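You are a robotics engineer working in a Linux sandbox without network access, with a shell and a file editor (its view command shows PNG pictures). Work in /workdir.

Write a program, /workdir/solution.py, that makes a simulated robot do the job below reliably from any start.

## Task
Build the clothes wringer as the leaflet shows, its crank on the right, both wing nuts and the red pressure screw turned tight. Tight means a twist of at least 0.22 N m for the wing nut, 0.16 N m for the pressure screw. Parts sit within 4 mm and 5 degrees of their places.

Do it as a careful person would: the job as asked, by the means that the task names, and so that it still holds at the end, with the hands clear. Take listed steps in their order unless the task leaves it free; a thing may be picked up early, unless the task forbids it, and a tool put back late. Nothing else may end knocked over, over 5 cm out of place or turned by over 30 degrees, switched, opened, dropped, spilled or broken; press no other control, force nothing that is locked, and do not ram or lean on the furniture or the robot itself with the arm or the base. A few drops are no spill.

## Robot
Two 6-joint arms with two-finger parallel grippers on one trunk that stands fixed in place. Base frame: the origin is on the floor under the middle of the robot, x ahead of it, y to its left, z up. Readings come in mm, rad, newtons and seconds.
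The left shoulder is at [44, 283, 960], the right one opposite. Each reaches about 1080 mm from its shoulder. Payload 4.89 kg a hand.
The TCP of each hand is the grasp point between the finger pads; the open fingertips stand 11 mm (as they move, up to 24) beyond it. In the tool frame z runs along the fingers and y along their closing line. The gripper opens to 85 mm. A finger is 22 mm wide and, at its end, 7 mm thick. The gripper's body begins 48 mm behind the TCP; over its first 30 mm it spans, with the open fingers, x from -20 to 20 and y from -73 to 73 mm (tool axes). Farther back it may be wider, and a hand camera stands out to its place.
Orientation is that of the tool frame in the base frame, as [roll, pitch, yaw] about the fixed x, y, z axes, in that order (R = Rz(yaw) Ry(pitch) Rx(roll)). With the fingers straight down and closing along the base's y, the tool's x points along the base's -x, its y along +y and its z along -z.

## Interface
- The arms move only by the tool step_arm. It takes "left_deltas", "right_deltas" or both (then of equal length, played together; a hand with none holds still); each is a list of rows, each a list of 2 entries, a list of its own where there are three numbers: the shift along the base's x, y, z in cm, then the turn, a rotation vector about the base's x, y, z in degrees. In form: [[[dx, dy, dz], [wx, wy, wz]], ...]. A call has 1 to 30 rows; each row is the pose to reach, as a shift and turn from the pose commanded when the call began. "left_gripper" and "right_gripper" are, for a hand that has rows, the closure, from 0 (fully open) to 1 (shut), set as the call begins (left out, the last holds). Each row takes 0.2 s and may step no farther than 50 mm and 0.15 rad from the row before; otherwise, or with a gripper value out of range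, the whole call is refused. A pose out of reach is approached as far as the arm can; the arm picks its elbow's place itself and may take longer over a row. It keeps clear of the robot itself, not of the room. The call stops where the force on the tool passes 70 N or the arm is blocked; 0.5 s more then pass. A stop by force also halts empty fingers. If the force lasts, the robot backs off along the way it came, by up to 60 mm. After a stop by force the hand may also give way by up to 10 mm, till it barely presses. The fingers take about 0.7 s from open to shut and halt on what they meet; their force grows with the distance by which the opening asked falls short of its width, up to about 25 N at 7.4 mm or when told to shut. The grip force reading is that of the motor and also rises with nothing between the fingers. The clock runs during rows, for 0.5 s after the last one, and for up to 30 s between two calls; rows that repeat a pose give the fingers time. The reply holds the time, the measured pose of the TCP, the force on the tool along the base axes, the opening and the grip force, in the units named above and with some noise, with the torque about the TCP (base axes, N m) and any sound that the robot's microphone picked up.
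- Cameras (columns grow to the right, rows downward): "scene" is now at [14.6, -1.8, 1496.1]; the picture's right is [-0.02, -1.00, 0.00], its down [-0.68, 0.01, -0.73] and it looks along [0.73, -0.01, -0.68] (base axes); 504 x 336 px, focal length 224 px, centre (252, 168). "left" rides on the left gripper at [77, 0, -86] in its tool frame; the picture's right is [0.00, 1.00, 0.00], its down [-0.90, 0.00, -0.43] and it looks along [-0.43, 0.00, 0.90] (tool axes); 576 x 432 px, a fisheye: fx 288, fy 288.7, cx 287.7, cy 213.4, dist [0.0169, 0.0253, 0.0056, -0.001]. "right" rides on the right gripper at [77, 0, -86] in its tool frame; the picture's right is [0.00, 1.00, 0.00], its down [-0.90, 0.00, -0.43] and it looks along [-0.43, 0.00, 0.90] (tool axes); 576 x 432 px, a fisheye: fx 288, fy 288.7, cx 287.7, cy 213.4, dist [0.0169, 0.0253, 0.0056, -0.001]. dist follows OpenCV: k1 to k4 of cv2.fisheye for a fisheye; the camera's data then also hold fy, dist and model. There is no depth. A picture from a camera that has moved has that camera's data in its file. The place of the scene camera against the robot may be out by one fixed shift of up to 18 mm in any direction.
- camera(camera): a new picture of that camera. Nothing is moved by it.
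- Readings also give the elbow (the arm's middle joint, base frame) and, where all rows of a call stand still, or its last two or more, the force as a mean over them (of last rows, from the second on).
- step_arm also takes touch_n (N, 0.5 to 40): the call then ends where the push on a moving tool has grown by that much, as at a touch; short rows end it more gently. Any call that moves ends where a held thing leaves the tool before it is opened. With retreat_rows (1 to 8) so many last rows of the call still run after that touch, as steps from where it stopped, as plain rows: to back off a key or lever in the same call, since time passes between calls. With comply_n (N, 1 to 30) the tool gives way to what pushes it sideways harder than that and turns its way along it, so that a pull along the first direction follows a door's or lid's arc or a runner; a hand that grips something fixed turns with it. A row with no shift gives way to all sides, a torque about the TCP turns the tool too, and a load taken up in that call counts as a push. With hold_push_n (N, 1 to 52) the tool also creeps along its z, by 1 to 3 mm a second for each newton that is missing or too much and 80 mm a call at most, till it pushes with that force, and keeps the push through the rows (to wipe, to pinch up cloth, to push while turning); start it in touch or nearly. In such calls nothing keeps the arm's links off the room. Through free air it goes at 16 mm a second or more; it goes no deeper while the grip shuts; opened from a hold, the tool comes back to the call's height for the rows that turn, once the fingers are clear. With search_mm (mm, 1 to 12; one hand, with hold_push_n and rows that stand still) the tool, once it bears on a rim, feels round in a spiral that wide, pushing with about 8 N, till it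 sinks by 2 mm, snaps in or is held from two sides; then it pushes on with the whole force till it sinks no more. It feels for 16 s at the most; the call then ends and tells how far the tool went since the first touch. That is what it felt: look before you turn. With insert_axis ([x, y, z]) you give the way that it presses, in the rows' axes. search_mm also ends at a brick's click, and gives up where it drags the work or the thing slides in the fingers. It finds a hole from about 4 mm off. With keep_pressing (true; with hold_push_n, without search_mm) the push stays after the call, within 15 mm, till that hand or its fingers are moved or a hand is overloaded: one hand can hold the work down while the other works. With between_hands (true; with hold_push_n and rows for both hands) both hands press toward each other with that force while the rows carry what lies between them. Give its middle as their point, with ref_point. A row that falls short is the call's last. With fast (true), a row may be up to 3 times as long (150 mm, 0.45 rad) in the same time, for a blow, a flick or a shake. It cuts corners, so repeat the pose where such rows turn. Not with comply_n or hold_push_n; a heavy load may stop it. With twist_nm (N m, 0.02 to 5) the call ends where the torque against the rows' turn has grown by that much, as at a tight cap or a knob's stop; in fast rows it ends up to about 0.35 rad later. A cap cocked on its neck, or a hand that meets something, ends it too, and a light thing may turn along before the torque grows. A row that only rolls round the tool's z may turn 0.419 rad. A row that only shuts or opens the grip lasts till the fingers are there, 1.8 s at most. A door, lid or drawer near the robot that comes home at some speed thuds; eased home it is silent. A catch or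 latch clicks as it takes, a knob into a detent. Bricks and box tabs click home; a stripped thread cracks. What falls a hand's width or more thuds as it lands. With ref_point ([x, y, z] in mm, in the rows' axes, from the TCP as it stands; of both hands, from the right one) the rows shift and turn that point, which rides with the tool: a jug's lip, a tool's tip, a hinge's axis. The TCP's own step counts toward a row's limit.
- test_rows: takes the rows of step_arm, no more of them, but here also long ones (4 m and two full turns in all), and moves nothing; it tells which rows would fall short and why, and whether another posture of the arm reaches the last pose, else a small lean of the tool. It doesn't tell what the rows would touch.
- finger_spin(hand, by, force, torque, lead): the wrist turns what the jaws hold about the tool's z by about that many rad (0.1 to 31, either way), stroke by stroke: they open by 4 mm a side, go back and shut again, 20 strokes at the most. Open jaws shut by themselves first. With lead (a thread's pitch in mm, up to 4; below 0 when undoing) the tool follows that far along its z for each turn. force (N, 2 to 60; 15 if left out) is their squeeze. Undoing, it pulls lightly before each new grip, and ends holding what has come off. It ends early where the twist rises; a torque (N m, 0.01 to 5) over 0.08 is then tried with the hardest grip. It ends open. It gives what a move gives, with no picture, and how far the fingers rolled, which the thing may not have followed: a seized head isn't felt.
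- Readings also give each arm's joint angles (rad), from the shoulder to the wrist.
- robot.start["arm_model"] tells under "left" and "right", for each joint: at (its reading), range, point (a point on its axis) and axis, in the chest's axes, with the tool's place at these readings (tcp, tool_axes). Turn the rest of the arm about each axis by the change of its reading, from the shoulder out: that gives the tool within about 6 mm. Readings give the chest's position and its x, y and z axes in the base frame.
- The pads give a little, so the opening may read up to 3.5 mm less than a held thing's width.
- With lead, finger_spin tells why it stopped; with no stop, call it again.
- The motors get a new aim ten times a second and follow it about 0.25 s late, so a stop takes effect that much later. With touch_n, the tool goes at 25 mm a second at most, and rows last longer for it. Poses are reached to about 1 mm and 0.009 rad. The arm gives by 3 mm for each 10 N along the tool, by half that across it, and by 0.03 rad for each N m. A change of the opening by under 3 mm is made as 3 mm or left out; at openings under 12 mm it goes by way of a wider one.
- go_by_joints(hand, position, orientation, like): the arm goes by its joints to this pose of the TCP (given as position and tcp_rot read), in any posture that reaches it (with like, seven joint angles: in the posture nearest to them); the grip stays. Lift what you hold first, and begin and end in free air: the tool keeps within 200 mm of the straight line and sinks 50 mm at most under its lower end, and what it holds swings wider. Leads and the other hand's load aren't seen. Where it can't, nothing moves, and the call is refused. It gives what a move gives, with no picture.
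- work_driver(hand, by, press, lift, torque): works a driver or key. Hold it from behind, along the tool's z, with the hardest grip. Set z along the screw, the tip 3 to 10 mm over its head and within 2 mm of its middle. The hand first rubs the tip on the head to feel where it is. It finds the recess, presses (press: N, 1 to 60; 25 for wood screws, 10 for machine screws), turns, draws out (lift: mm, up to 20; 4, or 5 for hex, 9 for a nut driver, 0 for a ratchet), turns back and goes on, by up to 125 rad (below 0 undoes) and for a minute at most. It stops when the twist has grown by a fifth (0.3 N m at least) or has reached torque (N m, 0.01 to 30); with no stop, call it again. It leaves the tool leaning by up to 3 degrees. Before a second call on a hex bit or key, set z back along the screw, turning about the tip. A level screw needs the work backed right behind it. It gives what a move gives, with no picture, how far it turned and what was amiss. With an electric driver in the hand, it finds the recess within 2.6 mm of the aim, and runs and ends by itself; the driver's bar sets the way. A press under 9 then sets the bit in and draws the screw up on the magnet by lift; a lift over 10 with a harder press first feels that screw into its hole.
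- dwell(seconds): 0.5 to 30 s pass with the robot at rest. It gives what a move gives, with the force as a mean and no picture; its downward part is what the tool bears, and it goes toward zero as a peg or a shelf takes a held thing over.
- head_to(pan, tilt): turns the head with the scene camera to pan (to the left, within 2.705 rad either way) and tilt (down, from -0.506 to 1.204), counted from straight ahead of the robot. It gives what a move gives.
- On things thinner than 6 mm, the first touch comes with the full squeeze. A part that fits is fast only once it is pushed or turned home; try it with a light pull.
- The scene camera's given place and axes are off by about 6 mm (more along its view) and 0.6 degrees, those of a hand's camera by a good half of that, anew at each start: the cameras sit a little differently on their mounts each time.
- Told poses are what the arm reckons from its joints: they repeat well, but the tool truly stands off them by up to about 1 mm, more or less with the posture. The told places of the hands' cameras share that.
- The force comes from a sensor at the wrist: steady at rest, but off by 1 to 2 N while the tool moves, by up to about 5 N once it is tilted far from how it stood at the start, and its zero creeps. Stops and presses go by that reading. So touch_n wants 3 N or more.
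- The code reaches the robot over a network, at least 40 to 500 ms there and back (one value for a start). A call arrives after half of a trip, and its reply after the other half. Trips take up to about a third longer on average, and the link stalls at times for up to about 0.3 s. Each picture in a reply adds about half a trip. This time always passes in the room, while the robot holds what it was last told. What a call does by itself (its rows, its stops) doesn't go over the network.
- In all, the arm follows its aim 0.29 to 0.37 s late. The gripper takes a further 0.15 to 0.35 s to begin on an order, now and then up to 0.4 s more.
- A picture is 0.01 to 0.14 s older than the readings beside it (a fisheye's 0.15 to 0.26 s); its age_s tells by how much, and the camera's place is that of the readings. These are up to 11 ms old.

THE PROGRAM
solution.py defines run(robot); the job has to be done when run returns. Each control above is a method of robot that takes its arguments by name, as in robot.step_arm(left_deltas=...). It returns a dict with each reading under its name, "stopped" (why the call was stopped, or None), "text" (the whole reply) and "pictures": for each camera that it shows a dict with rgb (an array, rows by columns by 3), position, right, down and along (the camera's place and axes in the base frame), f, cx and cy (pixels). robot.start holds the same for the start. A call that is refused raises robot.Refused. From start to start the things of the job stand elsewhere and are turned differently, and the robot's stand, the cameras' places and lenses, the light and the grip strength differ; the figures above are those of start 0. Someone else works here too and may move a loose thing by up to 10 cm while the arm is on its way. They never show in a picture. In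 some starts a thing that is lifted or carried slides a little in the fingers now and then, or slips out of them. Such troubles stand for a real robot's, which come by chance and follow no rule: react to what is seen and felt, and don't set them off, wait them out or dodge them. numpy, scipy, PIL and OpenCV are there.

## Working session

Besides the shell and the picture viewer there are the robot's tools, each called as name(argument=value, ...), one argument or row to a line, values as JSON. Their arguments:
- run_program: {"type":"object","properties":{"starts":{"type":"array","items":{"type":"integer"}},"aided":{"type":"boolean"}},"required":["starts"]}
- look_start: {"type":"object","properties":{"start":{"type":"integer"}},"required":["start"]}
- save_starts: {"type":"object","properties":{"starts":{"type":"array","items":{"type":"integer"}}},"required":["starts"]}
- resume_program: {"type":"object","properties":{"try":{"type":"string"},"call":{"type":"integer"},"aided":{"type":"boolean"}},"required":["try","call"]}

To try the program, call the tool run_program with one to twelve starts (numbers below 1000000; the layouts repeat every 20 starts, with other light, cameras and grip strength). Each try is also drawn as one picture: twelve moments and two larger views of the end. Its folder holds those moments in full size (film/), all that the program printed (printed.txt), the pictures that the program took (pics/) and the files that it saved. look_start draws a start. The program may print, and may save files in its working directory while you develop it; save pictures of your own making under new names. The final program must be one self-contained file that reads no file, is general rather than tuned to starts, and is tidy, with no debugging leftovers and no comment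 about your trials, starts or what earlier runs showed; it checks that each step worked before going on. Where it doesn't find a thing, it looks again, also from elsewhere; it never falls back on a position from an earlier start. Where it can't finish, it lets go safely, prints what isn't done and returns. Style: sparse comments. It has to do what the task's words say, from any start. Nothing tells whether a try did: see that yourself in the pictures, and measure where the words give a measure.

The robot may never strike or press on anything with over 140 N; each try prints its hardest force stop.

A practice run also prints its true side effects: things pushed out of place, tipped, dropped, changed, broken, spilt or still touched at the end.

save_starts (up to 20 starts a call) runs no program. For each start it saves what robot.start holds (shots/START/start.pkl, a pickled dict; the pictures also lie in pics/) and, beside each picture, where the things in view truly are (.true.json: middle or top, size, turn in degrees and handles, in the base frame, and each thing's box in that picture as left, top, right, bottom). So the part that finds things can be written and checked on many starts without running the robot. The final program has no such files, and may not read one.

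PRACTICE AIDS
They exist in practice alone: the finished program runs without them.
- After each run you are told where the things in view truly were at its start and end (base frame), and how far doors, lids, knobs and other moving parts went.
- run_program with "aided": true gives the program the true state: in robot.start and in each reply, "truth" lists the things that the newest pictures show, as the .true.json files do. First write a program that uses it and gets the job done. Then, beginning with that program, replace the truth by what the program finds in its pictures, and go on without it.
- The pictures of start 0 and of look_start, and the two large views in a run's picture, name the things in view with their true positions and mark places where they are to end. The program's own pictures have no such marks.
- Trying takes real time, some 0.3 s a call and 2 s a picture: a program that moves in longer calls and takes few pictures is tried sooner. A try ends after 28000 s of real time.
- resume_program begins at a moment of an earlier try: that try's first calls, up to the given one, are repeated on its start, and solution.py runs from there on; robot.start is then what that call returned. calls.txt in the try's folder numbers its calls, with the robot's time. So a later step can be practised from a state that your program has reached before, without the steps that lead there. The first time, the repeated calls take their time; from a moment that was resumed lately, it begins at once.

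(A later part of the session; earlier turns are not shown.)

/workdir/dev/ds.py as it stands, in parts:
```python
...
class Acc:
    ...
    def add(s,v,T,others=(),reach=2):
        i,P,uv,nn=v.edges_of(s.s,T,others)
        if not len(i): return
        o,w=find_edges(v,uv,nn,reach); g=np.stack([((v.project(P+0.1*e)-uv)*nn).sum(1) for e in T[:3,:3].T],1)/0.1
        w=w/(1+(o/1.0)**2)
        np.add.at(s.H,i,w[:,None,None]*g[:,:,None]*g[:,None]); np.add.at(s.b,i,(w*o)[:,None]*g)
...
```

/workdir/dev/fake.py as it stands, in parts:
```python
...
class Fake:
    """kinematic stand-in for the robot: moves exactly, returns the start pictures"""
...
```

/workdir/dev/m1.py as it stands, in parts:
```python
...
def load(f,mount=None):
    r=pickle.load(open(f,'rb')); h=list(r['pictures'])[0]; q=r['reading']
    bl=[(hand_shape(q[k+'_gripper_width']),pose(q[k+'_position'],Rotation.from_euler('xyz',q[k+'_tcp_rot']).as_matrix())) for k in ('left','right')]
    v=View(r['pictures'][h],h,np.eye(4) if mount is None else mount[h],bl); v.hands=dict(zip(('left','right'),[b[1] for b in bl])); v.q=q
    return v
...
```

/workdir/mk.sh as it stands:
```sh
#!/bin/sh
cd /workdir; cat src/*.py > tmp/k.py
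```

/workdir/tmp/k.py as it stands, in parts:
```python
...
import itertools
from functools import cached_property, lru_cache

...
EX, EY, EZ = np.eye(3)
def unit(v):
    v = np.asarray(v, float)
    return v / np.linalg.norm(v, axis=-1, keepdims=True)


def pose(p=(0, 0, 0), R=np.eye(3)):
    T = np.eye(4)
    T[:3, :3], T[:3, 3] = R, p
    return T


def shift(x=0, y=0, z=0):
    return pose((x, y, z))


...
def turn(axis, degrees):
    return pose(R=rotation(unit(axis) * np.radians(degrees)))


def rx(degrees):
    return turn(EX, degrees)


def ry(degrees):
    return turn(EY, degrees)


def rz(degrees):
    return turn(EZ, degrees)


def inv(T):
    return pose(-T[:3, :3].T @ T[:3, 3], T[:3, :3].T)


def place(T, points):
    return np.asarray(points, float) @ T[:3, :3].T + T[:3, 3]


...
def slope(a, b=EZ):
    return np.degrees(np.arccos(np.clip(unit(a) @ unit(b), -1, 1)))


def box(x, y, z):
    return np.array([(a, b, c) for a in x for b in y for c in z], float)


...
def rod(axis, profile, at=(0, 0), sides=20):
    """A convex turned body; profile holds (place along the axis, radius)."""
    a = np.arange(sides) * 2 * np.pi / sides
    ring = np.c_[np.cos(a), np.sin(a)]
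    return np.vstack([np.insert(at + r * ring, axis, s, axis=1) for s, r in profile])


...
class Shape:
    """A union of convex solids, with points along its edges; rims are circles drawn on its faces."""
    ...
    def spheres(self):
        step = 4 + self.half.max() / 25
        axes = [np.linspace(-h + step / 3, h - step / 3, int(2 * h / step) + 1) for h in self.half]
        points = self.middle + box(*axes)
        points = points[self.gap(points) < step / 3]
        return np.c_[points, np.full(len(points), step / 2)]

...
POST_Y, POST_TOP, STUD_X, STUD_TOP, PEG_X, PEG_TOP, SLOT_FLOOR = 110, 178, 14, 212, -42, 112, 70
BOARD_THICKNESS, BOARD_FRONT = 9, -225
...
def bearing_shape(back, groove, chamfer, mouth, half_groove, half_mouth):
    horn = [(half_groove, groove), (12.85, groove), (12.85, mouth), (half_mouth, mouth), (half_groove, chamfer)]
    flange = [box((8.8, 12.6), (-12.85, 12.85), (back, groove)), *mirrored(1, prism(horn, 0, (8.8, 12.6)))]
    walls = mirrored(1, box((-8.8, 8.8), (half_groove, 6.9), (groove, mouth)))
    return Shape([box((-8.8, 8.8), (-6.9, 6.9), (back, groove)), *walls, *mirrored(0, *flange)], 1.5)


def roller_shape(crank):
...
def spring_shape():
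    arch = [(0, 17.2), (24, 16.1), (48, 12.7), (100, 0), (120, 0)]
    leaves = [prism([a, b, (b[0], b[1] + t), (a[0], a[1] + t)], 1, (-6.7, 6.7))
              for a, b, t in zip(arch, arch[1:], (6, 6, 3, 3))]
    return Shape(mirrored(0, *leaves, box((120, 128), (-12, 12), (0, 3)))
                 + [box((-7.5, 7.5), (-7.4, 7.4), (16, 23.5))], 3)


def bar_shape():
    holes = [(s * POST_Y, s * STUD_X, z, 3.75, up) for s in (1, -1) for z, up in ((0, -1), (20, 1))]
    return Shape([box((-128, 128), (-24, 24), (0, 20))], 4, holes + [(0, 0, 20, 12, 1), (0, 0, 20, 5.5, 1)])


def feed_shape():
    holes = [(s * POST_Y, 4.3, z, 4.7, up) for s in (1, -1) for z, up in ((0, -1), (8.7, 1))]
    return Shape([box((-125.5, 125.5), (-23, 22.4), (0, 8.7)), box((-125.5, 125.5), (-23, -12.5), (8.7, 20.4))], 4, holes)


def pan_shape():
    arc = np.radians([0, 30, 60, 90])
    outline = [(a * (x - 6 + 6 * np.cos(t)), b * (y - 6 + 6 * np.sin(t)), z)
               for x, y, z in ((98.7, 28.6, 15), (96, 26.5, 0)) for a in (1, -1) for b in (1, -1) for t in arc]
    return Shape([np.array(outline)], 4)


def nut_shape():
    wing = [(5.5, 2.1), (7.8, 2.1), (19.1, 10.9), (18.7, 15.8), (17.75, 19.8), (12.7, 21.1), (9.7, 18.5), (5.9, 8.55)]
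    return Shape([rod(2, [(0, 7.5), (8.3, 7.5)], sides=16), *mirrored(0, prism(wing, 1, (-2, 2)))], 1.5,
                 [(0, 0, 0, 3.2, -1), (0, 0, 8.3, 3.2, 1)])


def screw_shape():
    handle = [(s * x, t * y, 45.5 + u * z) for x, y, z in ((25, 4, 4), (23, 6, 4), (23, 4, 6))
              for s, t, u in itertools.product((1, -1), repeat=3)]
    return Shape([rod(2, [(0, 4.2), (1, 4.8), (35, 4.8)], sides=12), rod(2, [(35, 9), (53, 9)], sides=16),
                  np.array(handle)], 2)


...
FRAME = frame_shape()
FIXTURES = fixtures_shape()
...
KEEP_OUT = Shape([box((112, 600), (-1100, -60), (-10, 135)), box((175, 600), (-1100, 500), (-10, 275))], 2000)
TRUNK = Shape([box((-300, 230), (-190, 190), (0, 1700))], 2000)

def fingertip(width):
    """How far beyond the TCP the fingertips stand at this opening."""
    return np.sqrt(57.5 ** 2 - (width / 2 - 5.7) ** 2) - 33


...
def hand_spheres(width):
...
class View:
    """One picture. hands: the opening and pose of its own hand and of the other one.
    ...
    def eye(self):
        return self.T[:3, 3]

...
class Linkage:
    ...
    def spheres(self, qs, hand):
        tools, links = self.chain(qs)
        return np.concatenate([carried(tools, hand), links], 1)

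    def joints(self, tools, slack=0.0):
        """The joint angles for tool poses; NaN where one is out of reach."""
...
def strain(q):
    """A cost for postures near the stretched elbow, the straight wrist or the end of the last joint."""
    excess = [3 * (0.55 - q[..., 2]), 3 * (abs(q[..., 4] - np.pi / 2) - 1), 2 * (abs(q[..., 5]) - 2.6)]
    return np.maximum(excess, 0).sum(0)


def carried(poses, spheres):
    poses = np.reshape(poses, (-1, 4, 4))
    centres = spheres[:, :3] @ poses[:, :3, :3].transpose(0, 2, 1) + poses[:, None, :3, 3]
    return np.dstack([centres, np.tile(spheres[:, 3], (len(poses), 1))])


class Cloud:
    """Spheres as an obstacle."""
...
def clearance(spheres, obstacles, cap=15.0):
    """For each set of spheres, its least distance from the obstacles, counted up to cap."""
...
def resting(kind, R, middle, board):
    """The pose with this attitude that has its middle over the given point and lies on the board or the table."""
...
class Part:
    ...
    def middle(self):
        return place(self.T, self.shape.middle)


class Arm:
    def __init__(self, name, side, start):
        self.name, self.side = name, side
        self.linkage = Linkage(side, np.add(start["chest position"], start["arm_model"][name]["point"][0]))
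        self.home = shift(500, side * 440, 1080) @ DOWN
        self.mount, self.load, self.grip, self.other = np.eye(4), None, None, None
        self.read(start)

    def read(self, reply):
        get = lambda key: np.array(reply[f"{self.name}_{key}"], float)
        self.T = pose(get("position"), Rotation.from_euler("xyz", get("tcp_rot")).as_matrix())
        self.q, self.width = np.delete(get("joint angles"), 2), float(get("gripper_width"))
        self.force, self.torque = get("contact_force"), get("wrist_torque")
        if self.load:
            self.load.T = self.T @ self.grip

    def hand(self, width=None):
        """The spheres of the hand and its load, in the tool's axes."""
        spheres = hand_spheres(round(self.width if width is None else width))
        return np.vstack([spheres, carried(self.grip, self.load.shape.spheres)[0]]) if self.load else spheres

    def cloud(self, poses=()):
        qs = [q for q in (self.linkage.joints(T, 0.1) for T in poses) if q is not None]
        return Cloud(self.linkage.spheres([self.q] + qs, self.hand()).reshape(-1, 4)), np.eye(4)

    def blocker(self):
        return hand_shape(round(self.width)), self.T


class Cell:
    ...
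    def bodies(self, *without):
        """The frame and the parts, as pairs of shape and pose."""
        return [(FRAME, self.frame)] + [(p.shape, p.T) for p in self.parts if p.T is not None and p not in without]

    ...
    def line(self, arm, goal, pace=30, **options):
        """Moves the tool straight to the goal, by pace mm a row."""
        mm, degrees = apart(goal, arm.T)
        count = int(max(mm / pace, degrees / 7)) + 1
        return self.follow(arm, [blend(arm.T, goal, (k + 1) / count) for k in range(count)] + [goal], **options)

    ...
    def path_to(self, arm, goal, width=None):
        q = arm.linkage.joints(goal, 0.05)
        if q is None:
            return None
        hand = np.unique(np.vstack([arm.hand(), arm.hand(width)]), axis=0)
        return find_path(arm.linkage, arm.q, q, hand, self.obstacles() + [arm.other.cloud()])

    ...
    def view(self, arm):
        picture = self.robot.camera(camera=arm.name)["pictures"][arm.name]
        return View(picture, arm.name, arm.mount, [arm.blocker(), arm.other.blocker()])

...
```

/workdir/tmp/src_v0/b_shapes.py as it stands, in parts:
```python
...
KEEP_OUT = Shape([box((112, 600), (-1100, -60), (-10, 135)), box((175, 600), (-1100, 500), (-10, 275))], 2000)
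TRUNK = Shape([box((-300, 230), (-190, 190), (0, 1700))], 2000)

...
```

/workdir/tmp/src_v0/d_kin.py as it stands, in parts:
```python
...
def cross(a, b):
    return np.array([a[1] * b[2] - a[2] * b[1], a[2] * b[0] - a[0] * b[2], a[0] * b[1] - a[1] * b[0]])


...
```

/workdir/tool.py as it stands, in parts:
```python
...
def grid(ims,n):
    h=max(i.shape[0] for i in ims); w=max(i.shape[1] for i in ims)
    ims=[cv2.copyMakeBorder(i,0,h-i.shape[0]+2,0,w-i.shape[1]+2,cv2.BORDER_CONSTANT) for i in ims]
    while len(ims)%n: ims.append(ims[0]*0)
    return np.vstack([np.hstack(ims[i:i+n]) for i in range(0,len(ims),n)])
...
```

View /workdir/tmp/a.png

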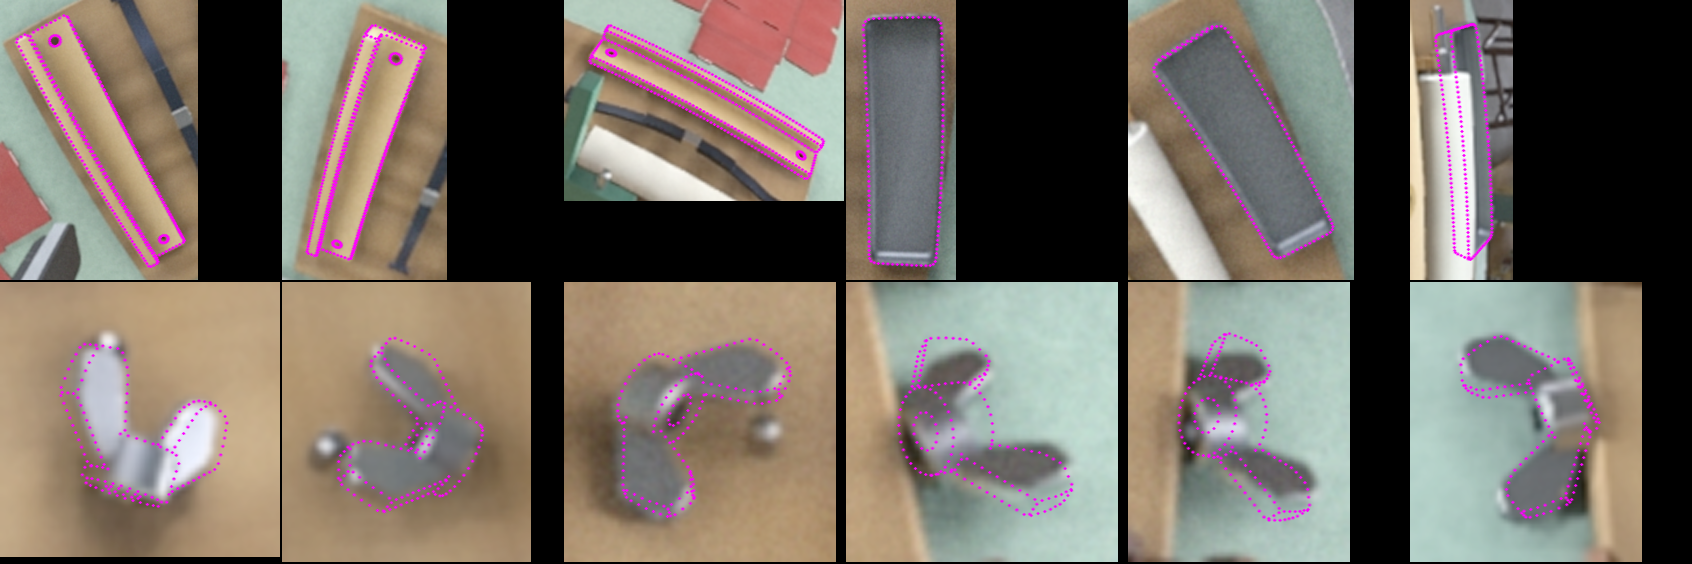

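```bash
cd /workdir; export OMP_NUM_THREADS=1 OPENBLAS_NUM_THREADS=1; cat > src/e_kinds.py <<'E'


# ---------------------------------------------------------------- the kinds of parts

Grasp = namedtuple("Grasp", "T width cost")
UPRIGHT = [np.eye(4)]
EITHER_WAY = [np.eye(4), rz(180)]
ANY_SIDE = [np.eye(4), rx(180), rx(90), ry(90)]
RUBBER = Shape([rod(0, [(-78, 19), (78, 19)])], 50)
HANDLE = Shape([box((-25, 25), (-6, 6), (39.5, 51.5)), rod(2, [(35, 9), (53, 9)])], 50)


class Kind:
    """rests: the attitudes in which it lies. twins: poses in its own axes that leave it looking the same.
    holds: the ways to pinch it. stances: the poses about its seat in which it may be let go, with their costs.
    way: the offsets from the seat by which it comes in, the nearest first."""

    def __init__(self, name, shape, colour, rests=UPRIGHT, seats=(), twins=EITHER_WAY, painted=None, holds=(),
                 stances=((np.eye(4), 0),), way=()):
        self.name, self.shape, self.colour, self.rests, self.seats, self.twins = name, shape, colour, rests, seats, twins
        self.painted, self.holds, self.way = painted or shape, holds, np.array(way, float)
        self.stances = [(T @ twin, cost) for T, cost in stances for twin in twins]
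        self.long = shape.half.max() > 50

    @cached_property
    def grasps(self):
        grasps = []
        for hold in self.holds:
            some = list(pinches(*hold))
            hands = carried([grasp.T for grasp in some], hand_spheres(round(some[0].width) + 5))
            grasps += itertools.compress(some, clearance(hands, [(self.shape, np.eye(4))], 2) > 1.2)
        return grasps


def pinches(closing, width, spots, depths, asides=(0,), cost=0.0):
    """Grasps from all round the closing axis. spots: x, y, z and cost; depths: how far the fingertips pass them."""
    z = unit(np.cross(closing, EY if closing[0] else EX))
    for lean, flip in itertools.product(range(0, 360, 15), (0, 180)):
        R = turn(closing, lean) @ pose(R=np.c_[np.cross(closing, z), closing, z]) @ rz(flip)
        for spot, depth, aside in itertools.product(spots, depths, asides):
            yield Grasp(shift(*spot[:3]) @ R @ shift(aside, 0, depth - fingertip(width)), width,
                        cost + spot[3] + (max(depths) - depth) / 8 + abs(aside) / 12 + 0.5 * abs(np.sin(np.radians(2 * lean))))


def spread_along(y, z, reach, balance=0):
    return [(x, y, z, abs(x - balance) / 30) for x in np.linspace(-reach, reach, 7)]


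def rocked(half_width, rolls, rises):
    return [(shift(z=rise + half_width * abs(np.sin(np.radians(roll)))) @ rx(roll), (roll / 12) ** 2 + rise / 4)
            for roll in rolls for rise in rises]


def bearing_holds(z):
    spot, depths, asides = [(0, 0, z, 0)], (-5, -2, 1, 4, 8), (-7, 0, 7)
    return [(EX, 25.2, spot, depths, asides), (EY, 25.7, spot, depths[2:], asides, 1), (EZ, 2 * z, spot, depths[2:], asides, 1)]


def rises(*heights):
    return np.outer(heights, EZ)


ANY_YAW = [(rz(yaw), 0) for yaw in range(0, 180, 15)]
STAND = Kind("frame", FRAME, None)
PAN = Kind("drip pan", pan_shape(), "slate", seats=[shift(z=20) @ rz(90)],
           holds=[(EY, 57.5, spread_along(0, 14.5, 66), (4.5, 6.5, 9))], stances=rocked(26.5, (0, -8, 8, -15, 15), (0, 3)),
           way=[(0, 0, 14), (-90, 0, 105)])
WOOD = Kind("wooden bearing", bearing_shape(0, 11.8, 17.9, 22, 5.45, 9.9), "walnut", ANY_SIDE,
            [shift(0, s * POST_Y, SLOT_FLOOR) @ rz(90) for s in (1, -1)], holds=bearing_holds(11), way=rises(113, 155))
CRANK = Kind("crank roller", roller_shape(True), "white", [rx(-90), rx(90)], [shift(z=86) @ rz(-90)], UPRIGHT, RUBBER,
             [(rx(roll)[:3, 1], 38, spread_along(0, 0, 60, 25)[1:], (5, 12)) for roll in range(0, 180, 20)],
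             [(rx(roll), (roll / 40) ** 2) for roll in range(-90, 91, 10)], rises(101, 145))
ROLLER = Kind("plain roller", roller_shape(False), "white", seats=[shift(z=124) @ rz(90)], painted=RUBBER,
              holds=[(EY, 38, spread_along(0, 0, 60), (5, 12))], stances=[(rx(roll), 0) for roll in range(0, 360, 15)],
              way=rises(63, 107))
BRASS = Kind("brass bearing", bearing_shape(28, 10.2, 3.9, 0, 6, 9.4), "brass", ANY_SIDE,
             [shift(0, s * POST_Y, 118) @ rz(90) for s in (1, -1)], holds=bearing_holds(14), way=rises(65, 107))
SPRING = Kind("leaf spring", spring_shape(), "navy", [np.eye(4), rx(90)], [shift(z=146) @ rz(90)],
              holds=[(EY, 14.8, [(0, 0, 19.7, 0)], (5, 10)), (EZ, 7.5, [(0, 0, 19.7, 0)], (4, 9)),
                     (EY, 13.4, [(s * x, 0, z, x / 25) for x, z in ((30, 18), (48, 15), (66, 10)) for s in (1, -1)], (4, 8))],
              stances=rocked(12, (0, -10, 10, -20, 20), (0,)), way=rises(37, 80))
BAR = Kind("top bar", bar_shape(), "pale", [np.eye(4), rx(180)], [shift(z=POST_TOP) @ rz(90)],
           holds=[(EY, 48, spread_along(0, 10, 84), (3, 7, 11)), (EZ, 20, spread_along(0, 10, 75), (-12, -8, -2))],
           way=rises(38, 60))
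NUT = Kind("wing nut", nut_shape(), "steel", [rx(115), np.eye(4), rx(90), rx(160)],
           [shift(-s * STUD_X, s * POST_Y, STUD_TOP - 6) for s in (1, -1)],
           holds=[(EX, 38, [(0, 0, 13, 0)], (3, 5, 8), (-5, 0, 5), 1), (EY, 4, [(0, 0, 16, 0)], (3, 5, 14), (-6, 0, 6))],
           stances=ANY_YAW, way=rises(10, 35))
SCREW = Kind("pressure screw", screw_shape(), "red", [rx(90), np.eye(4)], [shift(z=POST_TOP + 1)], painted=HANDLE,
             holds=[(EX, 50, [(0, 0, 45.5, 0)], (3, 5, 8), (-5, 0, 5), 1), (EY, 18, [(0, 0, 45, 0)], (5, 9))],
             stances=ANY_YAW, way=rises(23, 50))
FEED = Kind("feed board", feed_shape(), "pale", [np.eye(4), rx(-165), rx(90)], [shift(-46.3, 0, 94) @ rz(-90)], UPRIGHT,
            holds=[(EY, 45.4, spread_along(-0.3, 4.4, 84), (2.5, 5, 8)), (EY, 10.5, spread_along(-17.7, 15, 93), (2, 4.5), (0,), 0.5),
                   (EZ, 20.4, spread_along(-17.7, 10.2, 75), (6, 12)), (EZ, 8.7, spread_along(10, 4.3, 75), (4, 10))],
            way=[(0, 0, 22), (-40, 0, 40)])
LEAFLET = [PAN, WOOD, CRANK, ROLLER, BRASS, SPRING, BAR, NUT, SCREW, FEED]
E
sed -i 's/^from functools import/from collections import namedtuple\nfrom functools import/' src/a_geom.py
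python3 - <<'E'
s=open('src/b_shapes.py').read()
s=s.replace('''TRUNK = Shape''','''LAYER = Shape([box((-280, 130), (-480, 480), (-BOARD_THICKNESS, 30))], 2000)
TRUNK = Shape''')
open('src/b_shapes.py','w').write(s)
s=open('src/f_cell.py').read()
s=s.replace('''        qs = [q for q in (self.linkage.joints(T, 0.1) for T in poses) if q is not None]
        return Cloud(self.linkage.spheres([self.q] + qs, self.hand()).reshape(-1, 4)), np.eye(4)
''','''        qs = self.linkage.joints(poses, 0.1) if len(poses) else self.q
        return Cloud(self.linkage.spheres(qs, self.hand()).reshape(-1, 4)), np.eye(4)
''')
s=s.replace('''        q = arm.linkage.joints(goal, 0.05)
        if q is None:
''','''        q = arm.linkage.joints(goal, 0.05)
        if np.isnan(q).any():
''')
s=s.replace('''View(picture, arm.name, arm.mount, [arm.blocker(), arm.other.blocker()])''','''View(picture, arm.name, arm.mount, [(each.width, each.T) for each in (arm, arm.other)])''')
open('src/f_cell.py','w').write(s)
E
cat > src/g_plan.py <<'E'


# ---------------------------------------------------------------- choosing grasps

Plan = namedtuple("Plan", "cost first then")


def strung(T, offsets, step=14):
    """Poses from T along a run of offsets."""
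    knots = np.vstack([np.zeros(3), offsets])
    points = [np.linspace(a, b, int(np.linalg.norm(b - a) / step) + 1, endpoint=False) for a, b in zip(knots, knots[1:])]
    return np.array([shift(*p) @ T for p in np.vstack(points + [knots[-1]])])


def cramped(room):
    return max(0, 5 - room) ** 2 / 8 if room > 0.9 else np.inf


class Stop:
    """An arm with a part in its fingers at the pose at. The part comes or goes by the offsets in way, the open hand
    by those in back. bound is what it costs at the least."""

    def __init__(self, arm, grasp, shape, at, way, obstacles, bound, q, taking):
        self.arm, self.grasp, self.shape, self.at, self.way, self.obstacles = arm, grasp, shape, at, way, obstacles
        self.bound, self.q, self.taking, self.opening, self.back = bound, q, taking, None, None

    @property
    def tool(self):
        return self.at @ self.grasp.T

    def room(self, qs, width, more=()):
        if qs is None:
            return 0
        return clearance(self.arm.linkage.spheres(qs, hand_spheres(round(width))), self.obstacles + list(more), 5).min()

    @cached_property
    def cost(self):
        width, along, best = self.grasp.width, self.arm.linkage.along, np.inf
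        if self.room(self.q, width + 2) < 0.9:
            return best
        qs = along(strung(self.tool, self.way))
        loaded = self.room(qs, width)
        if loaded < 0.9:
            return best
        straight = -45 * self.tool[:3, 2]
        for back in ([self.way[-1][2] * EZ], [straight, straight + 30 * EZ]):
            out = along(strung(self.tool, back))
            for gap in (8, 5, 3) if out is not None else ():
                extra = (8 - gap) ** 2 / (16 if self.taking else 80)
                if extra < best:
                    room = min(loaded, self.room(out, width + 2 * gap), self.room(out, width + 2 * gap, [(self.shape, self.at)]) + 1)
                    if extra + cramped(room) < best:
                        best, self.opening, self.back = extra + cramped(room), width + 2 * gap, back
        return self.bound + best + strain(qs).max() - strain(self.q)


def cheapest(stops, limit=np.inf):
    best = None
    for stop in stops:
        if stop.bound >= limit:
            break
        if stop.cost < limit:
            best, limit = stop, stop.cost
    return best


class Planner:
    """Finds how a part gets to one of the seats: in one go, from hand to hand, or by way of the board."""

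    def __init__(self, cell, part, seats):
        self.cell, self.part, self.kind, self.obstacles = cell, part, part.kind, cell.obstacles(part)
        holder = next((arm for arm in cell.arms if arm.load is part), None)
        self.grasps = {arm: list(part.kind.grasps) for arm in cell.arms}
        if holder:
            held = Grasp(inv(holder.grip), holder.width, 0)
            self.grasps[holder].append(held)
            self.starts = {(holder, id(held)): [Stop(holder, held, part.shape, part.T, None, [], 0, holder.q, True)]}
            self.starts[holder, id(held)][0].cost = 0
        else:
            rolls = range(0, 360, 15) if self.kind is ROLLER else [0]
            self.starts = self.stops([(part.T @ rx(roll), 0) for roll in rolls], self.lift(), True)
        stances = [(cell.frame @ seat @ T, cost) for seat in seats for T, cost in self.kind.stances]
        self.ends = self.stops(stances, self.kind.way @ cell.frame[:3, :3].T, False)

    def lift(self):
        x, y, z = place(inv(self.cell.frame), self.part.middle)
        return rises(max(55, 240 - z) if abs(x) < 40 and abs(y) < 140 else 55)

    def stops(self, poses, way, taking):
        """The stops within reach for the part at these poses, by arm and grasp, the cheapest first."""
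        stops = {}
        for arm, grasps in self.grasps.items():
            tools = np.array([T for T, _ in poses])[:, None] @ np.array([grasp.T for grasp in grasps])
            qs = arm.linkage.joints(tools)
            bounds = np.array([[cost] for _, cost in poses]) + strain(qs) + 0 * arm.linkage.joints(shift(*way[-1]) @ tools)[..., 0]
            bounds[tools[..., 2, 2] > 0.3] = np.nan
            obstacles = self.obstacles + [arm.other.parked]
            for i, k in zip(*np.unravel_index(np.argsort(bounds, None)[:np.isfinite(bounds).sum()], bounds.shape)):
                stop = Stop(arm, grasps[k], self.kind.shape, poses[i][0], way, obstacles, bounds[i, k], qs[i, k], taking)
                stops.setdefault((arm, id(grasps[k])), []).append(stop)
        return stops

    @staticmethod
    def direct(starts, ends, limit=9.0):
        bound = lambda key: starts[key][0].grasp.cost + starts[key][0].bound + ends[key][0].bound
        best = None
        for key in sorted(starts.keys() & ends.keys(), key=bound):
            own = starts[key][0].grasp.cost
            if bound(key) >= limit:
                break
            first = cheapest(starts[key], limit - own - ends[key][0].bound)
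            then = first and cheapest(ends[key], limit - own - first.cost)
            if then:
                cost = own + first.cost + then.cost + 0.15 * np.abs(first.q - then.q).max()
                if cost < limit:
                    best, limit = Plan(cost, first, then), cost - 0.2
        return best

    def by_handover(self, limit):
        """The plan's second entry is the pair of stops in the air."""
        core = np.array([(0, 0, 5, 16), (0, 0, -50, 30), (0, 0, -105, 42), (0, 0, -170, 45), (0, 0, -240, 50), (82, 0, -97, 22)])
        best, tries = None, 0
        for giver in self.cell.arms:
            groups = [[stops for (arm, _), stops in table.items() if arm is who]
                      for table, who in ((self.starts, giver), (self.ends, giver.other))]
            groups = [sorted(group, key=lambda stops: stops[0].grasp.cost + stops[0].bound)[:700] for group in groups]
            if not all(groups):
                continue
            a, b = (carried([stops[0].grasp.T for stops in group], core) for group in groups)
            gaps = (cdist(a[..., :3].reshape(-1, 3), b[..., :3].reshape(-1, 3)).reshape(len(a), 6, len(b), 6)
                    - core[:, 3, None, None] - core[:, 3]).min((1, 3))
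            bounds = np.add.outer(*([stops[0].grasp.cost + stops[0].bound for stops in group] for group in groups))
            bounds += np.where(gaps > 8, np.maximum(30 - gaps, 0) / 20, np.inf)
            chosen = lru_cache(None)(lambda side, k: cheapest(groups[side][k], 6))
            for i, j in zip(*np.unravel_index(np.argsort(bounds, None), bounds.shape)):
                if bounds[i, j] >= limit or tries > 400:
                    break
                first, last = chosen(0, i), chosen(0, i) and chosen(1, j)
                if last:
                    cost = bounds[i, j] + first.cost - groups[0][i][0].bound + last.cost - groups[1][j][0].bound
                    tries += cost < limit
                    meeting = cost < limit and self.meeting(first, last, limit - cost)
                    if meeting:
                        best, limit = Plan(cost + meeting[0], first, meeting[1:]), cost + meeting[0] - 0.5
        return best

    @cached_property
    def air(self):
        return np.array([self.cell.board @ shift(x, y, z) @ rz(yaw) @ rx(roll) @ shift(*-self.kind.painted.middle)
                         for x, y, z in box([-160], (-90, 0, 90), (110, 170, 250))
                         for yaw in range(0, 360, 30) for roll in range(0, 360, 30)])

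    def meeting(self, first, last, limit):
        """Where in the air the part can pass from the first stop's grasp to the last one's."""
        pair = first, last
        qs = [stop.arm.linkage.joints(self.air @ stop.grasp.T, -0.1) for stop in pair]
        costs = (sum(strain(q) + 0.1 * np.abs(q - stop.q).max(1) for q, stop in zip(qs, pair))
                 + (self.air[:, 2, 3] - self.air[:, 2, 3].min()) / 200)
        for k in np.argsort(costs)[:12]:
            if not costs[k] < limit:
                break
            at, stops, sweeps = self.air[k], [], []
            for stop, q in zip(pair, qs):
                stops.append(Stop(stop.arm, stop.grasp, stop.shape, at, None, [], 0, q[k], True))
                stops[-1].opening, stops[-1].back = stop.grasp.width + 16, [-60 * stops[-1].tool[:3, 2]]
                out = stop.arm.linkage.along(strung(stops[-1].tool, stops[-1].back, 35))
                if out is not None:
                    sweeps.append(stop.arm.linkage.spheres(out, hand_spheres(round(stops[-1].opening))))
            solid = self.obstacles + [(LAYER, self.cell.board)]
            if (len(sweeps) == 2 and clearance(carried(at, first.shape.spheres), solid, 20)[0] >= 20
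                    and all(clearance(sweep, solid).min() >= 15 and clearance(sweep, [(first.shape, at)], 2).min() > 1.5
                            and clearance(sweep, [(Cloud(other[0]), np.eye(4))], 7).min() >= 7
                            for sweep, other in zip(sweeps, sweeps[::-1]))):
                return costs[k], *stops
        return None

    def clearings(self):
        """Free places on the board, the handiest first."""
        board, size = self.cell.board, min(np.linalg.norm(self.kind.shape.half), 40)
        spots = place(board, box(np.arange(-200, -90, 12), np.arange(-330, 331, 12), [14]))
        solid = [(FIXTURES, board)] + self.cell.bodies(self.part)
        room = clearance(np.c_[spots, np.zeros(len(spots))][:, None], solid, size + 45)
        costs, chosen = (size + 45 - room) / 12 + np.abs(spots[:, 1]) / 200 + spots[:, 0] / 150, []
        for k in np.argsort(costs):
            if room[k] > size + 10 and all(np.linalg.norm(spots[k] - spot) > 70 for spot in chosen):
                chosen.append(spots[k])
        return chosen[:3]

    def by_board(self, limit):
        """The plan's second entry is the stop that puts the part down."""
        best, board, count = None, self.cell.board, 0
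        rests = sorted(self.kind.rests, key=lambda rest: slope(rest[2, :3]))
        rests = [rest @ twin for rest in rests for twin in (self.kind.twins if slope(rest[2, :3]) > 1 else UPRIGHT)]
        for rest, (rank, spot) in itertools.product(rests, enumerate(self.clearings())):
            for yaw in range(0, 360 if slope(rest[2, :3]) > 1 else 180, 30):
                stops = self.stops([(resting(self.kind, rz(yaw) @ rest, spot, board), 0)], rises(55), True)
                first = self.direct(self.starts, stops, limit)
                onward = first and self.direct(stops, self.ends, limit - first.cost)
                cost = first.cost + (onward.cost if onward else 9 + slope(rest[2, :3]) / 45) if first else np.inf
                if cost < limit:
                    best, limit = Plan(cost, first.first, first.then), cost - 0.3
                count += best is not None
                if count > 14 and limit < 9:
                    return best
        return best

    def plan(self):
        """Returns the name of the best way and its plan."""
        plans = {"seat": self.direct(self.starts, self.ends)}
        limit = plans["seat"].cost - 3 if plans["seat"] else 16
        if limit > 2:
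            plans["hand" if self.kind.long else "board"] = (self.by_handover if self.kind.long else self.by_board)(limit)
        return next(((name, plan) for name, plan in reversed(plans.items()) if plan), (None, None))
E
python3 - <<'E'
s=open('src/f_cell.py').read()
s=s.replace('''        self.read(start)

''','''        self.read(start)
        self.parked = self.cloud([self.home])

''',1)
open('src/f_cell.py','w').write(s)
E
./mk.sh; cat > tmp/p1.py <<'E'
import sys,time; sys.path[:0]=['/workdir/dev','/workdir/tmp']
from ds import *; import fake,k as K
KN={k.name:k for k in LEAFLET}
def cell_of(n):
    c=Cell(fake.Fake(n,K)); F=pickle.load(open(f'/workdir/tmp/cal{n}.pkl','rb'))[0]; c.frame=F; c.board=F@shift(z=-1.2)
    for nm,T in pickle.load(open(f'/workdir/tmp/found{n}.pkl','rb')):
        p=Part(KN[nm]); p.T=T; c.parts.append(p)
    return c
def desc(s): return '%s%.0f'%(s.arm.name[0],slope(s.tool[:3,2],-EZ))
if __name__=='__main__':
  only=[a for a in sys.argv[1:] if not a.isdigit()]
  for n in [int(a) for a in sys.argv[1:] if a.isdigit()]:
    c=cell_of(n); line=[]
    for kind in LEAFLET:
        ps=sorted([p for p in c.parts if p.kind is kind],key=lambda p:-p.middle[1])
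        for p,seat in zip(ps,kind.seats):
            if not only or kind.name[:2] in only:
                t=time.time(); how,pl=Planner(c,p,[seat]).plan(); t=time.time()-t
                line.append(kind.name[:2]+(':%s%.1f %s>%s'%(how[0].upper(),pl.cost,desc(pl.first),desc(pl.then) if how!='hand' else desc(pl.then[0])+desc(pl.then[1])) if pl else ':NONE')+(' %ds'%t if t>4 else ''))
            p.T=c.frame@seat
    print(n,' | '.join(line),flush=True)
E
time python3 -c "
import sys; sys.path[:0]=['tmp']
from k import *
print([(k.name[:5],len(k.grasps)) for k in LEAFLET])"; (python3 tmp/p1.py 9 13 > tmp/o1 2>&1 & python3 tmp/p1.py 5 > tmp/o2 2>&1; wait);  cat tmp/o1 tmp/o2
```

```text
[('drip ', 658), ('woode', 1584), ('crank', 2841), ('plain', 400), ('brass', 1584), ('leaf ', 522), ('top b', 1220), ('wing ', 516), ('press', 528), ('feed ', 1168)]
9 dr:NONE | wo:B10.5 l46>l45 12s | wo:NONE | cr:NONE 9s | pl:S3.1 l46>l52 9s | br:B10.3 l45>l45 12s | br:B14.7 r60>r60 | le:S2.8 r45>r46 | to:S1.6 l45>l45 | wi:NONE | wi:NONE | pr:S2.4 r66>r60 | fe:NONE
13 dr:NONE 4s | wo:B10.3 l31>l30 24s | wo:NONE | cr:NONE 7s | pl:NONE 9s | br:NONE | br:B13.7 r46>r45 | le:S2.0 r45>r45 | to:S4.3 l30>l30 | wi:NONE | wi:NONE | pr:B6.8 r31>r30 | fe:NONE
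5 dr:NONE 8s | wo:B11.2 r45>r45 | wo:S2.7 r45>r45 | cr:S2.7 r18>r71 | pl:NONE 10s | br:B11.1 r61>r60 | br:S2.5 r29>r30 | le:S2.9 r45>r46 | to:NONE | wi:NONE | wi:S2.7 r32>r30 | pr:NONE | fe:NONE
real	0m1.377s
user	0m1.258s
sys	0m0.102s
```

```bash
cd /workdir; export OMP_NUM_THREADS=1 OPENBLAS_NUM_THREADS=1; cat > tmp/p2.py <<'E'
import sys,time,collections; sys.path[:0]=['/workdir/dev','/workdir/tmp']
from p1 import *
NM={id(v):k for k,v in vars(K).items() if isinstance(v,Shape)}; NM.update({id(k.shape):k.name[:5] for k in LEAFLET})
def blame(s):
    if s.cost<np.inf: return 'ok'
    for tag,Ts,w in (('at',[s.tool],s.grasp.width),('way',strung(s.tool,s.way),s.grasp.width),('open',[s.tool],s.grasp.width+6)):
        qs=s.arm.linkage.along(Ts)
        if qs is None: return tag+':ik'
        S=s.arm.linkage.spheres(qs,hand_spheres(round(w))); d=[clearance(S,[o]).min() for o in s.obstacles]
        if min(d)<0.9: return tag+':'+NM.get(id(s.obstacles[np.argmin(d)][0]),'arm')
    return 'back'
def setup(n,key,idx=0):
    c=cell_of(n)
    for kind in LEAFLET:
        ps=sorted([p for p in c.parts if p.kind is kind],key=lambda p:-p.middle[1])
        for i,(p,seat) in enumerate(zip(ps,kind.seats)):
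            if kind.name[:2]==key and i==idx: return c,p,seat
            p.T=c.frame@seat
if __name__=='__main__':
  for a in sys.argv[1:]:
    n,key,idx=(a.split(',')+['0'])[:3]; c,p,seat=setup(int(n),key,int(idx)); P=Planner(c,p,[seat]); print(a,mm(inv(c.frame)@p.T).round(0))
    for nm,tab in (('start',P.starts),('end',P.ends)):
        for arm in c.arms:
            S=[s for (w,_),ss in tab.items() if w is arm for s in ss]; S=S[::len(S)//500+1]; B=[blame(s) for s in S]
            ok=sorted([s for s,b in zip(S,B) if b=='ok'],key=lambda s:s.cost+s.grasp.cost)
            print(' ',nm,arm.name,len(S),dict(collections.Counter(B).most_common(5)),B.count('ok'),['%.0f%s:%.1f'%(slope(s.tool[:3,2],-EZ),'^v'[int(s.tool[2,0]<0)],s.cost+s.grasp.cost) for s in ok[:4]])
E
python3 tmp/p2.py 9,dr 9,wo,1 9,cr 9,br,0 9,wi 9,fe
```

```text
9,dr [ -3. 348.  -3.   1.  -0.   5.]
  start left 139 {'ok': 86, 'at:plain': 26, 'at:BOARD': 12, 'at:KEEP_OUT': 10, 'at:TABLE': 3} 86 ['1v:0.3', '1v:0.4', '15^:0.6', '1v:0.6']
  start right 8 {'at:TRUNK': 8} 0 []
  end left 497 {'at:TRUNK': 298, 'at:FRAME': 193, 'at:top b': 6} 0 []
  end right 470 {'at:TRUNK': 286, 'at:FRAME': 178, 'at:crank': 6} 0 []
9,wo,1 [-130.  -53.   -2.    1.    1.   38.]
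  start left 279 {'at:TRUNK': 219, 'at:TABLE': 37, 'at:FRAME': 22, 'at:drip ': 1} 0 []
  start right 291 {'at:TRUNK': 194, 'at:TABLE': 29, 'at:crank': 25, 'at:FRAME': 22, 'at:press': 8} 0 []
  end left 392 {'at:TRUNK': 279, 'at:TABLE': 77, 'at:FRAME': 36} 0 []
  end right 456 {'at:TRUNK': 243, 'at:TABLE': 146, 'at:FRAME': 50, 'at:KEEP_OUT': 13, 'at:crank': 4} 0 []
9,cr [ -86. -206.   21.  -90.   -0.   -0.]
  start left 373 {'at:TRUNK': 316, 'at:TABLE': 50, 'at:FRAME': 6, 'at:top b': 1} 0 []
  start right 499 {'at:TRUNK': 218, 'ok': 72, 'at:BOARD': 64, 'at:leaf ': 56, 'at:TABLE': 34} 72 ['10^:0.2', '18^:0.4', '10^:0.5', '32^:0.6']
  end left 494 {'at:TRUNK': 347, 'at:FRAME': 62, 'at:TABLE': 60, 'at:top b': 14, 'at:plain': 9} 0 []
  end right 486 {'at:TRUNK': 338, 'at:FRAME': 82, 'at:TABLE': 52, 'at:BOARD': 6, 'at:brass': 3} 0 []
9,br,0 [-173.   72.   -3.    0.   -1.   32.]
  start left 308 {'at:TRUNK': 191, 'at:top b': 44, 'at:TABLE': 21, 'ok': 18, 'at:FRAME': 18} 18 ['60^:1.0', '45^:1.1', '45^:1.2', '45v:1.4']
  start right 291 {'at:TRUNK': 230, 'at:FRAME': 33, 'at:TABLE': 24, 'at:BOARD': 4} 0 []
  end left 470 {'at:TRUNK': 287, 'at:FRAME': 87, 'at:BOARD': 41, 'at:TABLE': 36, 'at:top b': 11} 0 []
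  end right 405 {'at:TRUNK': 331, 'at:plain': 22, 'at:FIXTURES': 19, 'at:leaf ': 10, 'at:FRAME': 9} 0 []
9,wi [-209.   26.    9.   85. -101.  -60.]
  start left 160 {'at:TRUNK': 149, 'at:plain': 9, 'at:TABLE': 2} 0 []
  start right 189 {'at:TRUNK': 171, 'at:plain': 18} 0 []
  end left 473 {'at:TRUNK': 328, 'ok': 139, 'at:FIXTURES': 3, 'at:BOARD': 2, 'way:TRUNK': 1} 139 ['90v:0.5', '90v:1.0', '75v:1.2', '90v:1.4']
  end right 483 {'at:TRUNK': 471, 'at:FRAME': 7, 'at:top b': 5} 0 []
9,fe [-146. -337.    4.   -1.   -0.    4.]
  start left 267 {'at:TRUNK': 255, 'at:TABLE': 12} 0 []
  start right 397 {'at:TABLE': 135, 'ok': 128, 'at:BOARD': 48, 'at:FRAME': 28, 'at:TRUNK': 26} 128 ['2^:0.8', '2^:0.9', '15^:1.1', '15v:1.1']
  end left 486 {'at:TRUNK': 343, 'at:TABLE': 54, 'at:top b': 46, 'at:plain': 16, 'at:FRAME': 12} 0 []
  end right 474 {'at:TRUNK': 352, 'at:TABLE': 50, 'at:top b': 40, 'at:plain': 16, 'at:FRAME': 10} 0 []
```

```bash
cd /workdir; ls runs/012_start13/film; python3 -c "
import cv2,glob
f=sorted(glob.glob('runs/012_start13/film/*'))
ims=[cv2.imread(f[k]) for k in (3,-2)]; print([i.shape for i in ims])
import tool
cv2.imwrite('tmp/a.png',tool.grid([cv2.resize(i,None,fx=560/i.shape[1],fy=560/i.shape[1],interpolation=cv2.INTER_AREA) for i in ims],2))"
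```

```text
00_0s.png
01_12s.png
02_21s.png
03_35s.png
04_53s.png
05_58s.png
06_76s.png
07_82s.png
08_96s.png
09_112s.png
10_119s.png
11_127s.png
[(400, 640, 3), (400, 640, 3)]
```

View /workdir/tmp/a.png

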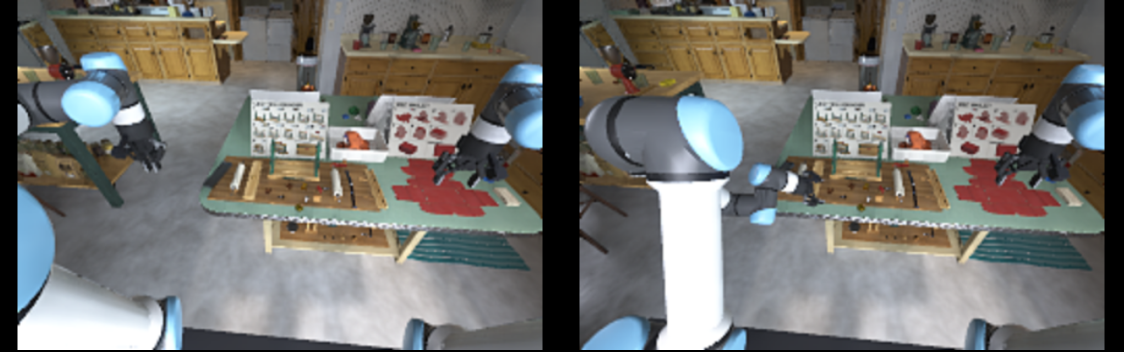

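```bash
cd /workdir; export OMP_NUM_THREADS=1 OPENBLAS_NUM_THREADS=1; python3 - <<'E'
s=open('src/b_shapes.py').read()
s=s.replace("TRUNK = Shape([box((-300, 230), (-190, 190), (0, 1700))], 2000)","TRUNK = Shape([box((-300, 50), (-90, 90), (0, 1600)), box((-300, 190), (-520, 520), (0, 860))], 2000)")
open('src/b_shapes.py','w').write(s)
E
./mk.sh; python3 tmp/p2.py 9,dr 9,wo,1 9,cr 9,br,0 9,wi 9,fe
```

```text
9,dr [ -3. 348.  -3.   1.  -0.   5.]
  start left 139 {'ok': 86, 'at:plain': 26, 'at:BOARD': 12, 'at:KEEP_OUT': 10, 'at:TABLE': 3} 86 ['1v:0.3', '1v:0.4', '15^:0.6', '1v:0.6']
  start right 8 {'at:plain': 7, 'at:BOARD': 1} 0 []
  end left 497 {'at:FRAME': 389, 'ok': 92, 'back': 6, 'at:top b': 6, 'way:FRAME': 3} 92 ['15^:1.1', '0^:1.1', '17^:1.3', '0^:1.3']
  end right 470 {'at:FRAME': 362, 'ok': 86, 'back': 7, 'way:ik': 6, 'at:crank': 6} 86 ['15^:0.8', '0v:1.3', '0v:1.3', '15^:1.6']
9,wo,1 [-130.  -53.   -2.    1.    1.   38.]
  start left 279 {'ok': 113, 'at:TABLE': 81, 'at:FRAME': 35, 'at:BOARD': 28, 'at:press': 15} 113 ['14v:0.8', '1^:0.9', '29v:1.1', '1^:1.1']
  start right 291 {'ok': 108, 'at:TABLE': 65, 'at:BOARD': 35, 'at:FRAME': 33, 'at:crank': 25} 108 ['1v:0.5', '14^:0.8', '1^:0.9', '29^:1.1']
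  end left 392 {'at:TABLE': 157, 'at:FRAME': 146, 'ok': 62, 'at:brass': 13, 'at:press': 9} 62 ['45v:0.5', '45^:0.7', '60v:0.9', '60v:1.0']
  end right 456 {'at:FRAME': 217, 'at:TABLE': 156, 'ok': 45, 'at:brass': 13, 'at:KEEP_OUT': 13} 45 ['45v:0.5', '60v:0.9', '45v:1.0', '45v:1.1']
9,cr [ -86. -206.   21.  -90.   -0.   -0.]
  start left 373 {'ok': 107, 'at:TABLE': 94, 'at:FRAME': 83, 'at:BOARD': 23, 'at:top b': 15} 107 ['10v:0.2', '18v:0.4', '10v:0.6', '10^:0.6']
  start right 499 {'ok': 139, 'at:FRAME': 95, 'at:BOARD': 87, 'at:leaf ': 56, 'at:TABLE': 53} 139 ['10^:0.2', '18^:0.4', '18v:0.4', '18^:0.4']
  end left 494 {'ok': 207, 'at:FRAME': 137, 'at:TABLE': 94, 'at:top b': 27, 'at:plain': 12} 207 ['51v:0.5', '50^:0.6', '15^:0.7', '15v:0.8']
  end right 486 {'ok': 184, 'at:FRAME': 151, 'at:TABLE': 81, 'at:brass': 21, 'at:press': 19} 184 ['61v:0.4', '61^:0.4', '41^:0.7', '51v:0.8']
9,br,0 [-173.   72.   -3.    0.   -1.   32.]
  start left 308 {'ok': 155, 'at:TABLE': 51, 'at:top b': 44, 'at:BOARD': 31, 'at:FRAME': 25} 155 ['1v:0.2', '1^:0.5', '15^:0.7', '15v:0.8']
  start right 291 {'ok': 127, 'at:TABLE': 99, 'at:FRAME': 38, 'at:BOARD': 24, 'at:top b': 3} 127 ['1^:0.2', '1v:0.2', '15v:0.7', '15v:0.7']
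  end left 470 {'at:FRAME': 214, 'at:plain': 67, 'at:BOARD': 59, 'at:top b': 53, 'at:TABLE': 36} 33 ['45v:2.4', '30v:2.8', '30v:2.8', '60v:2.8']
  end right 405 {'at:plain': 108, 'at:FRAME': 96, 'at:FIXTURES': 53, 'at:TABLE': 49, 'at:wing ': 35} 32 ['30v:2.2', '30v:2.2', '30^:2.2', '45v:2.4']
9,wi [-209.   26.    9.   85. -101.  -60.]
  start left 160 {'at:BOARD': 124, 'at:TABLE': 16, 'at:plain': 9, 'at:top b': 9, 'ok': 2} 2 ['30v:4.0', '30^:4.6']
  start right 189 {'at:BOARD': 145, 'at:top b': 18, 'at:plain': 18, 'at:TABLE': 6, 'ok': 2} 2 ['30^:4.0', '30v:4.0']
  end left 473 {'ok': 453, 'at:BOARD': 10, 'at:FIXTURES': 7, 'at:crank': 2, 'at:top b': 1} 453 ['90v:0.5', '90v:1.0', '0^:1.0', '0^:1.0']
  end right 483 {'ok': 427, 'at:top b': 27, 'at:FRAME': 12, 'at:press': 9, 'at:BOARD': 6} 427 ['90v:0.5', '90v:0.5', '105v:0.8', '90v:1.0']
9,fe [-146. -337.    4.   -1.   -0.    4.]
  start left 267 {'at:TABLE': 138, 'ok': 51, 'at:TRUNK': 32, 'at:BOARD': 22, 'at:FIXTURES': 16} 51 ['15v:1.9', '15^:1.9', '15v:2.0', '15^:2.0']
  start right 397 {'at:TABLE': 139, 'ok': 128, 'at:BOARD': 68, 'at:FRAME': 28, 'at:FIXTURES': 22} 128 ['2^:0.8', '2^:0.9', '15^:1.1', '15v:1.1']
  end left 486 {'at:top b': 264, 'at:TABLE': 114, 'at:BOARD': 46, 'at:plain': 25, 'at:FRAME': 12} 0 []
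  end right 474 {'at:top b': 262, 'at:TABLE': 102, 'at:BOARD': 54, 'at:plain': 26, 'at:press': 10} 0 []
```

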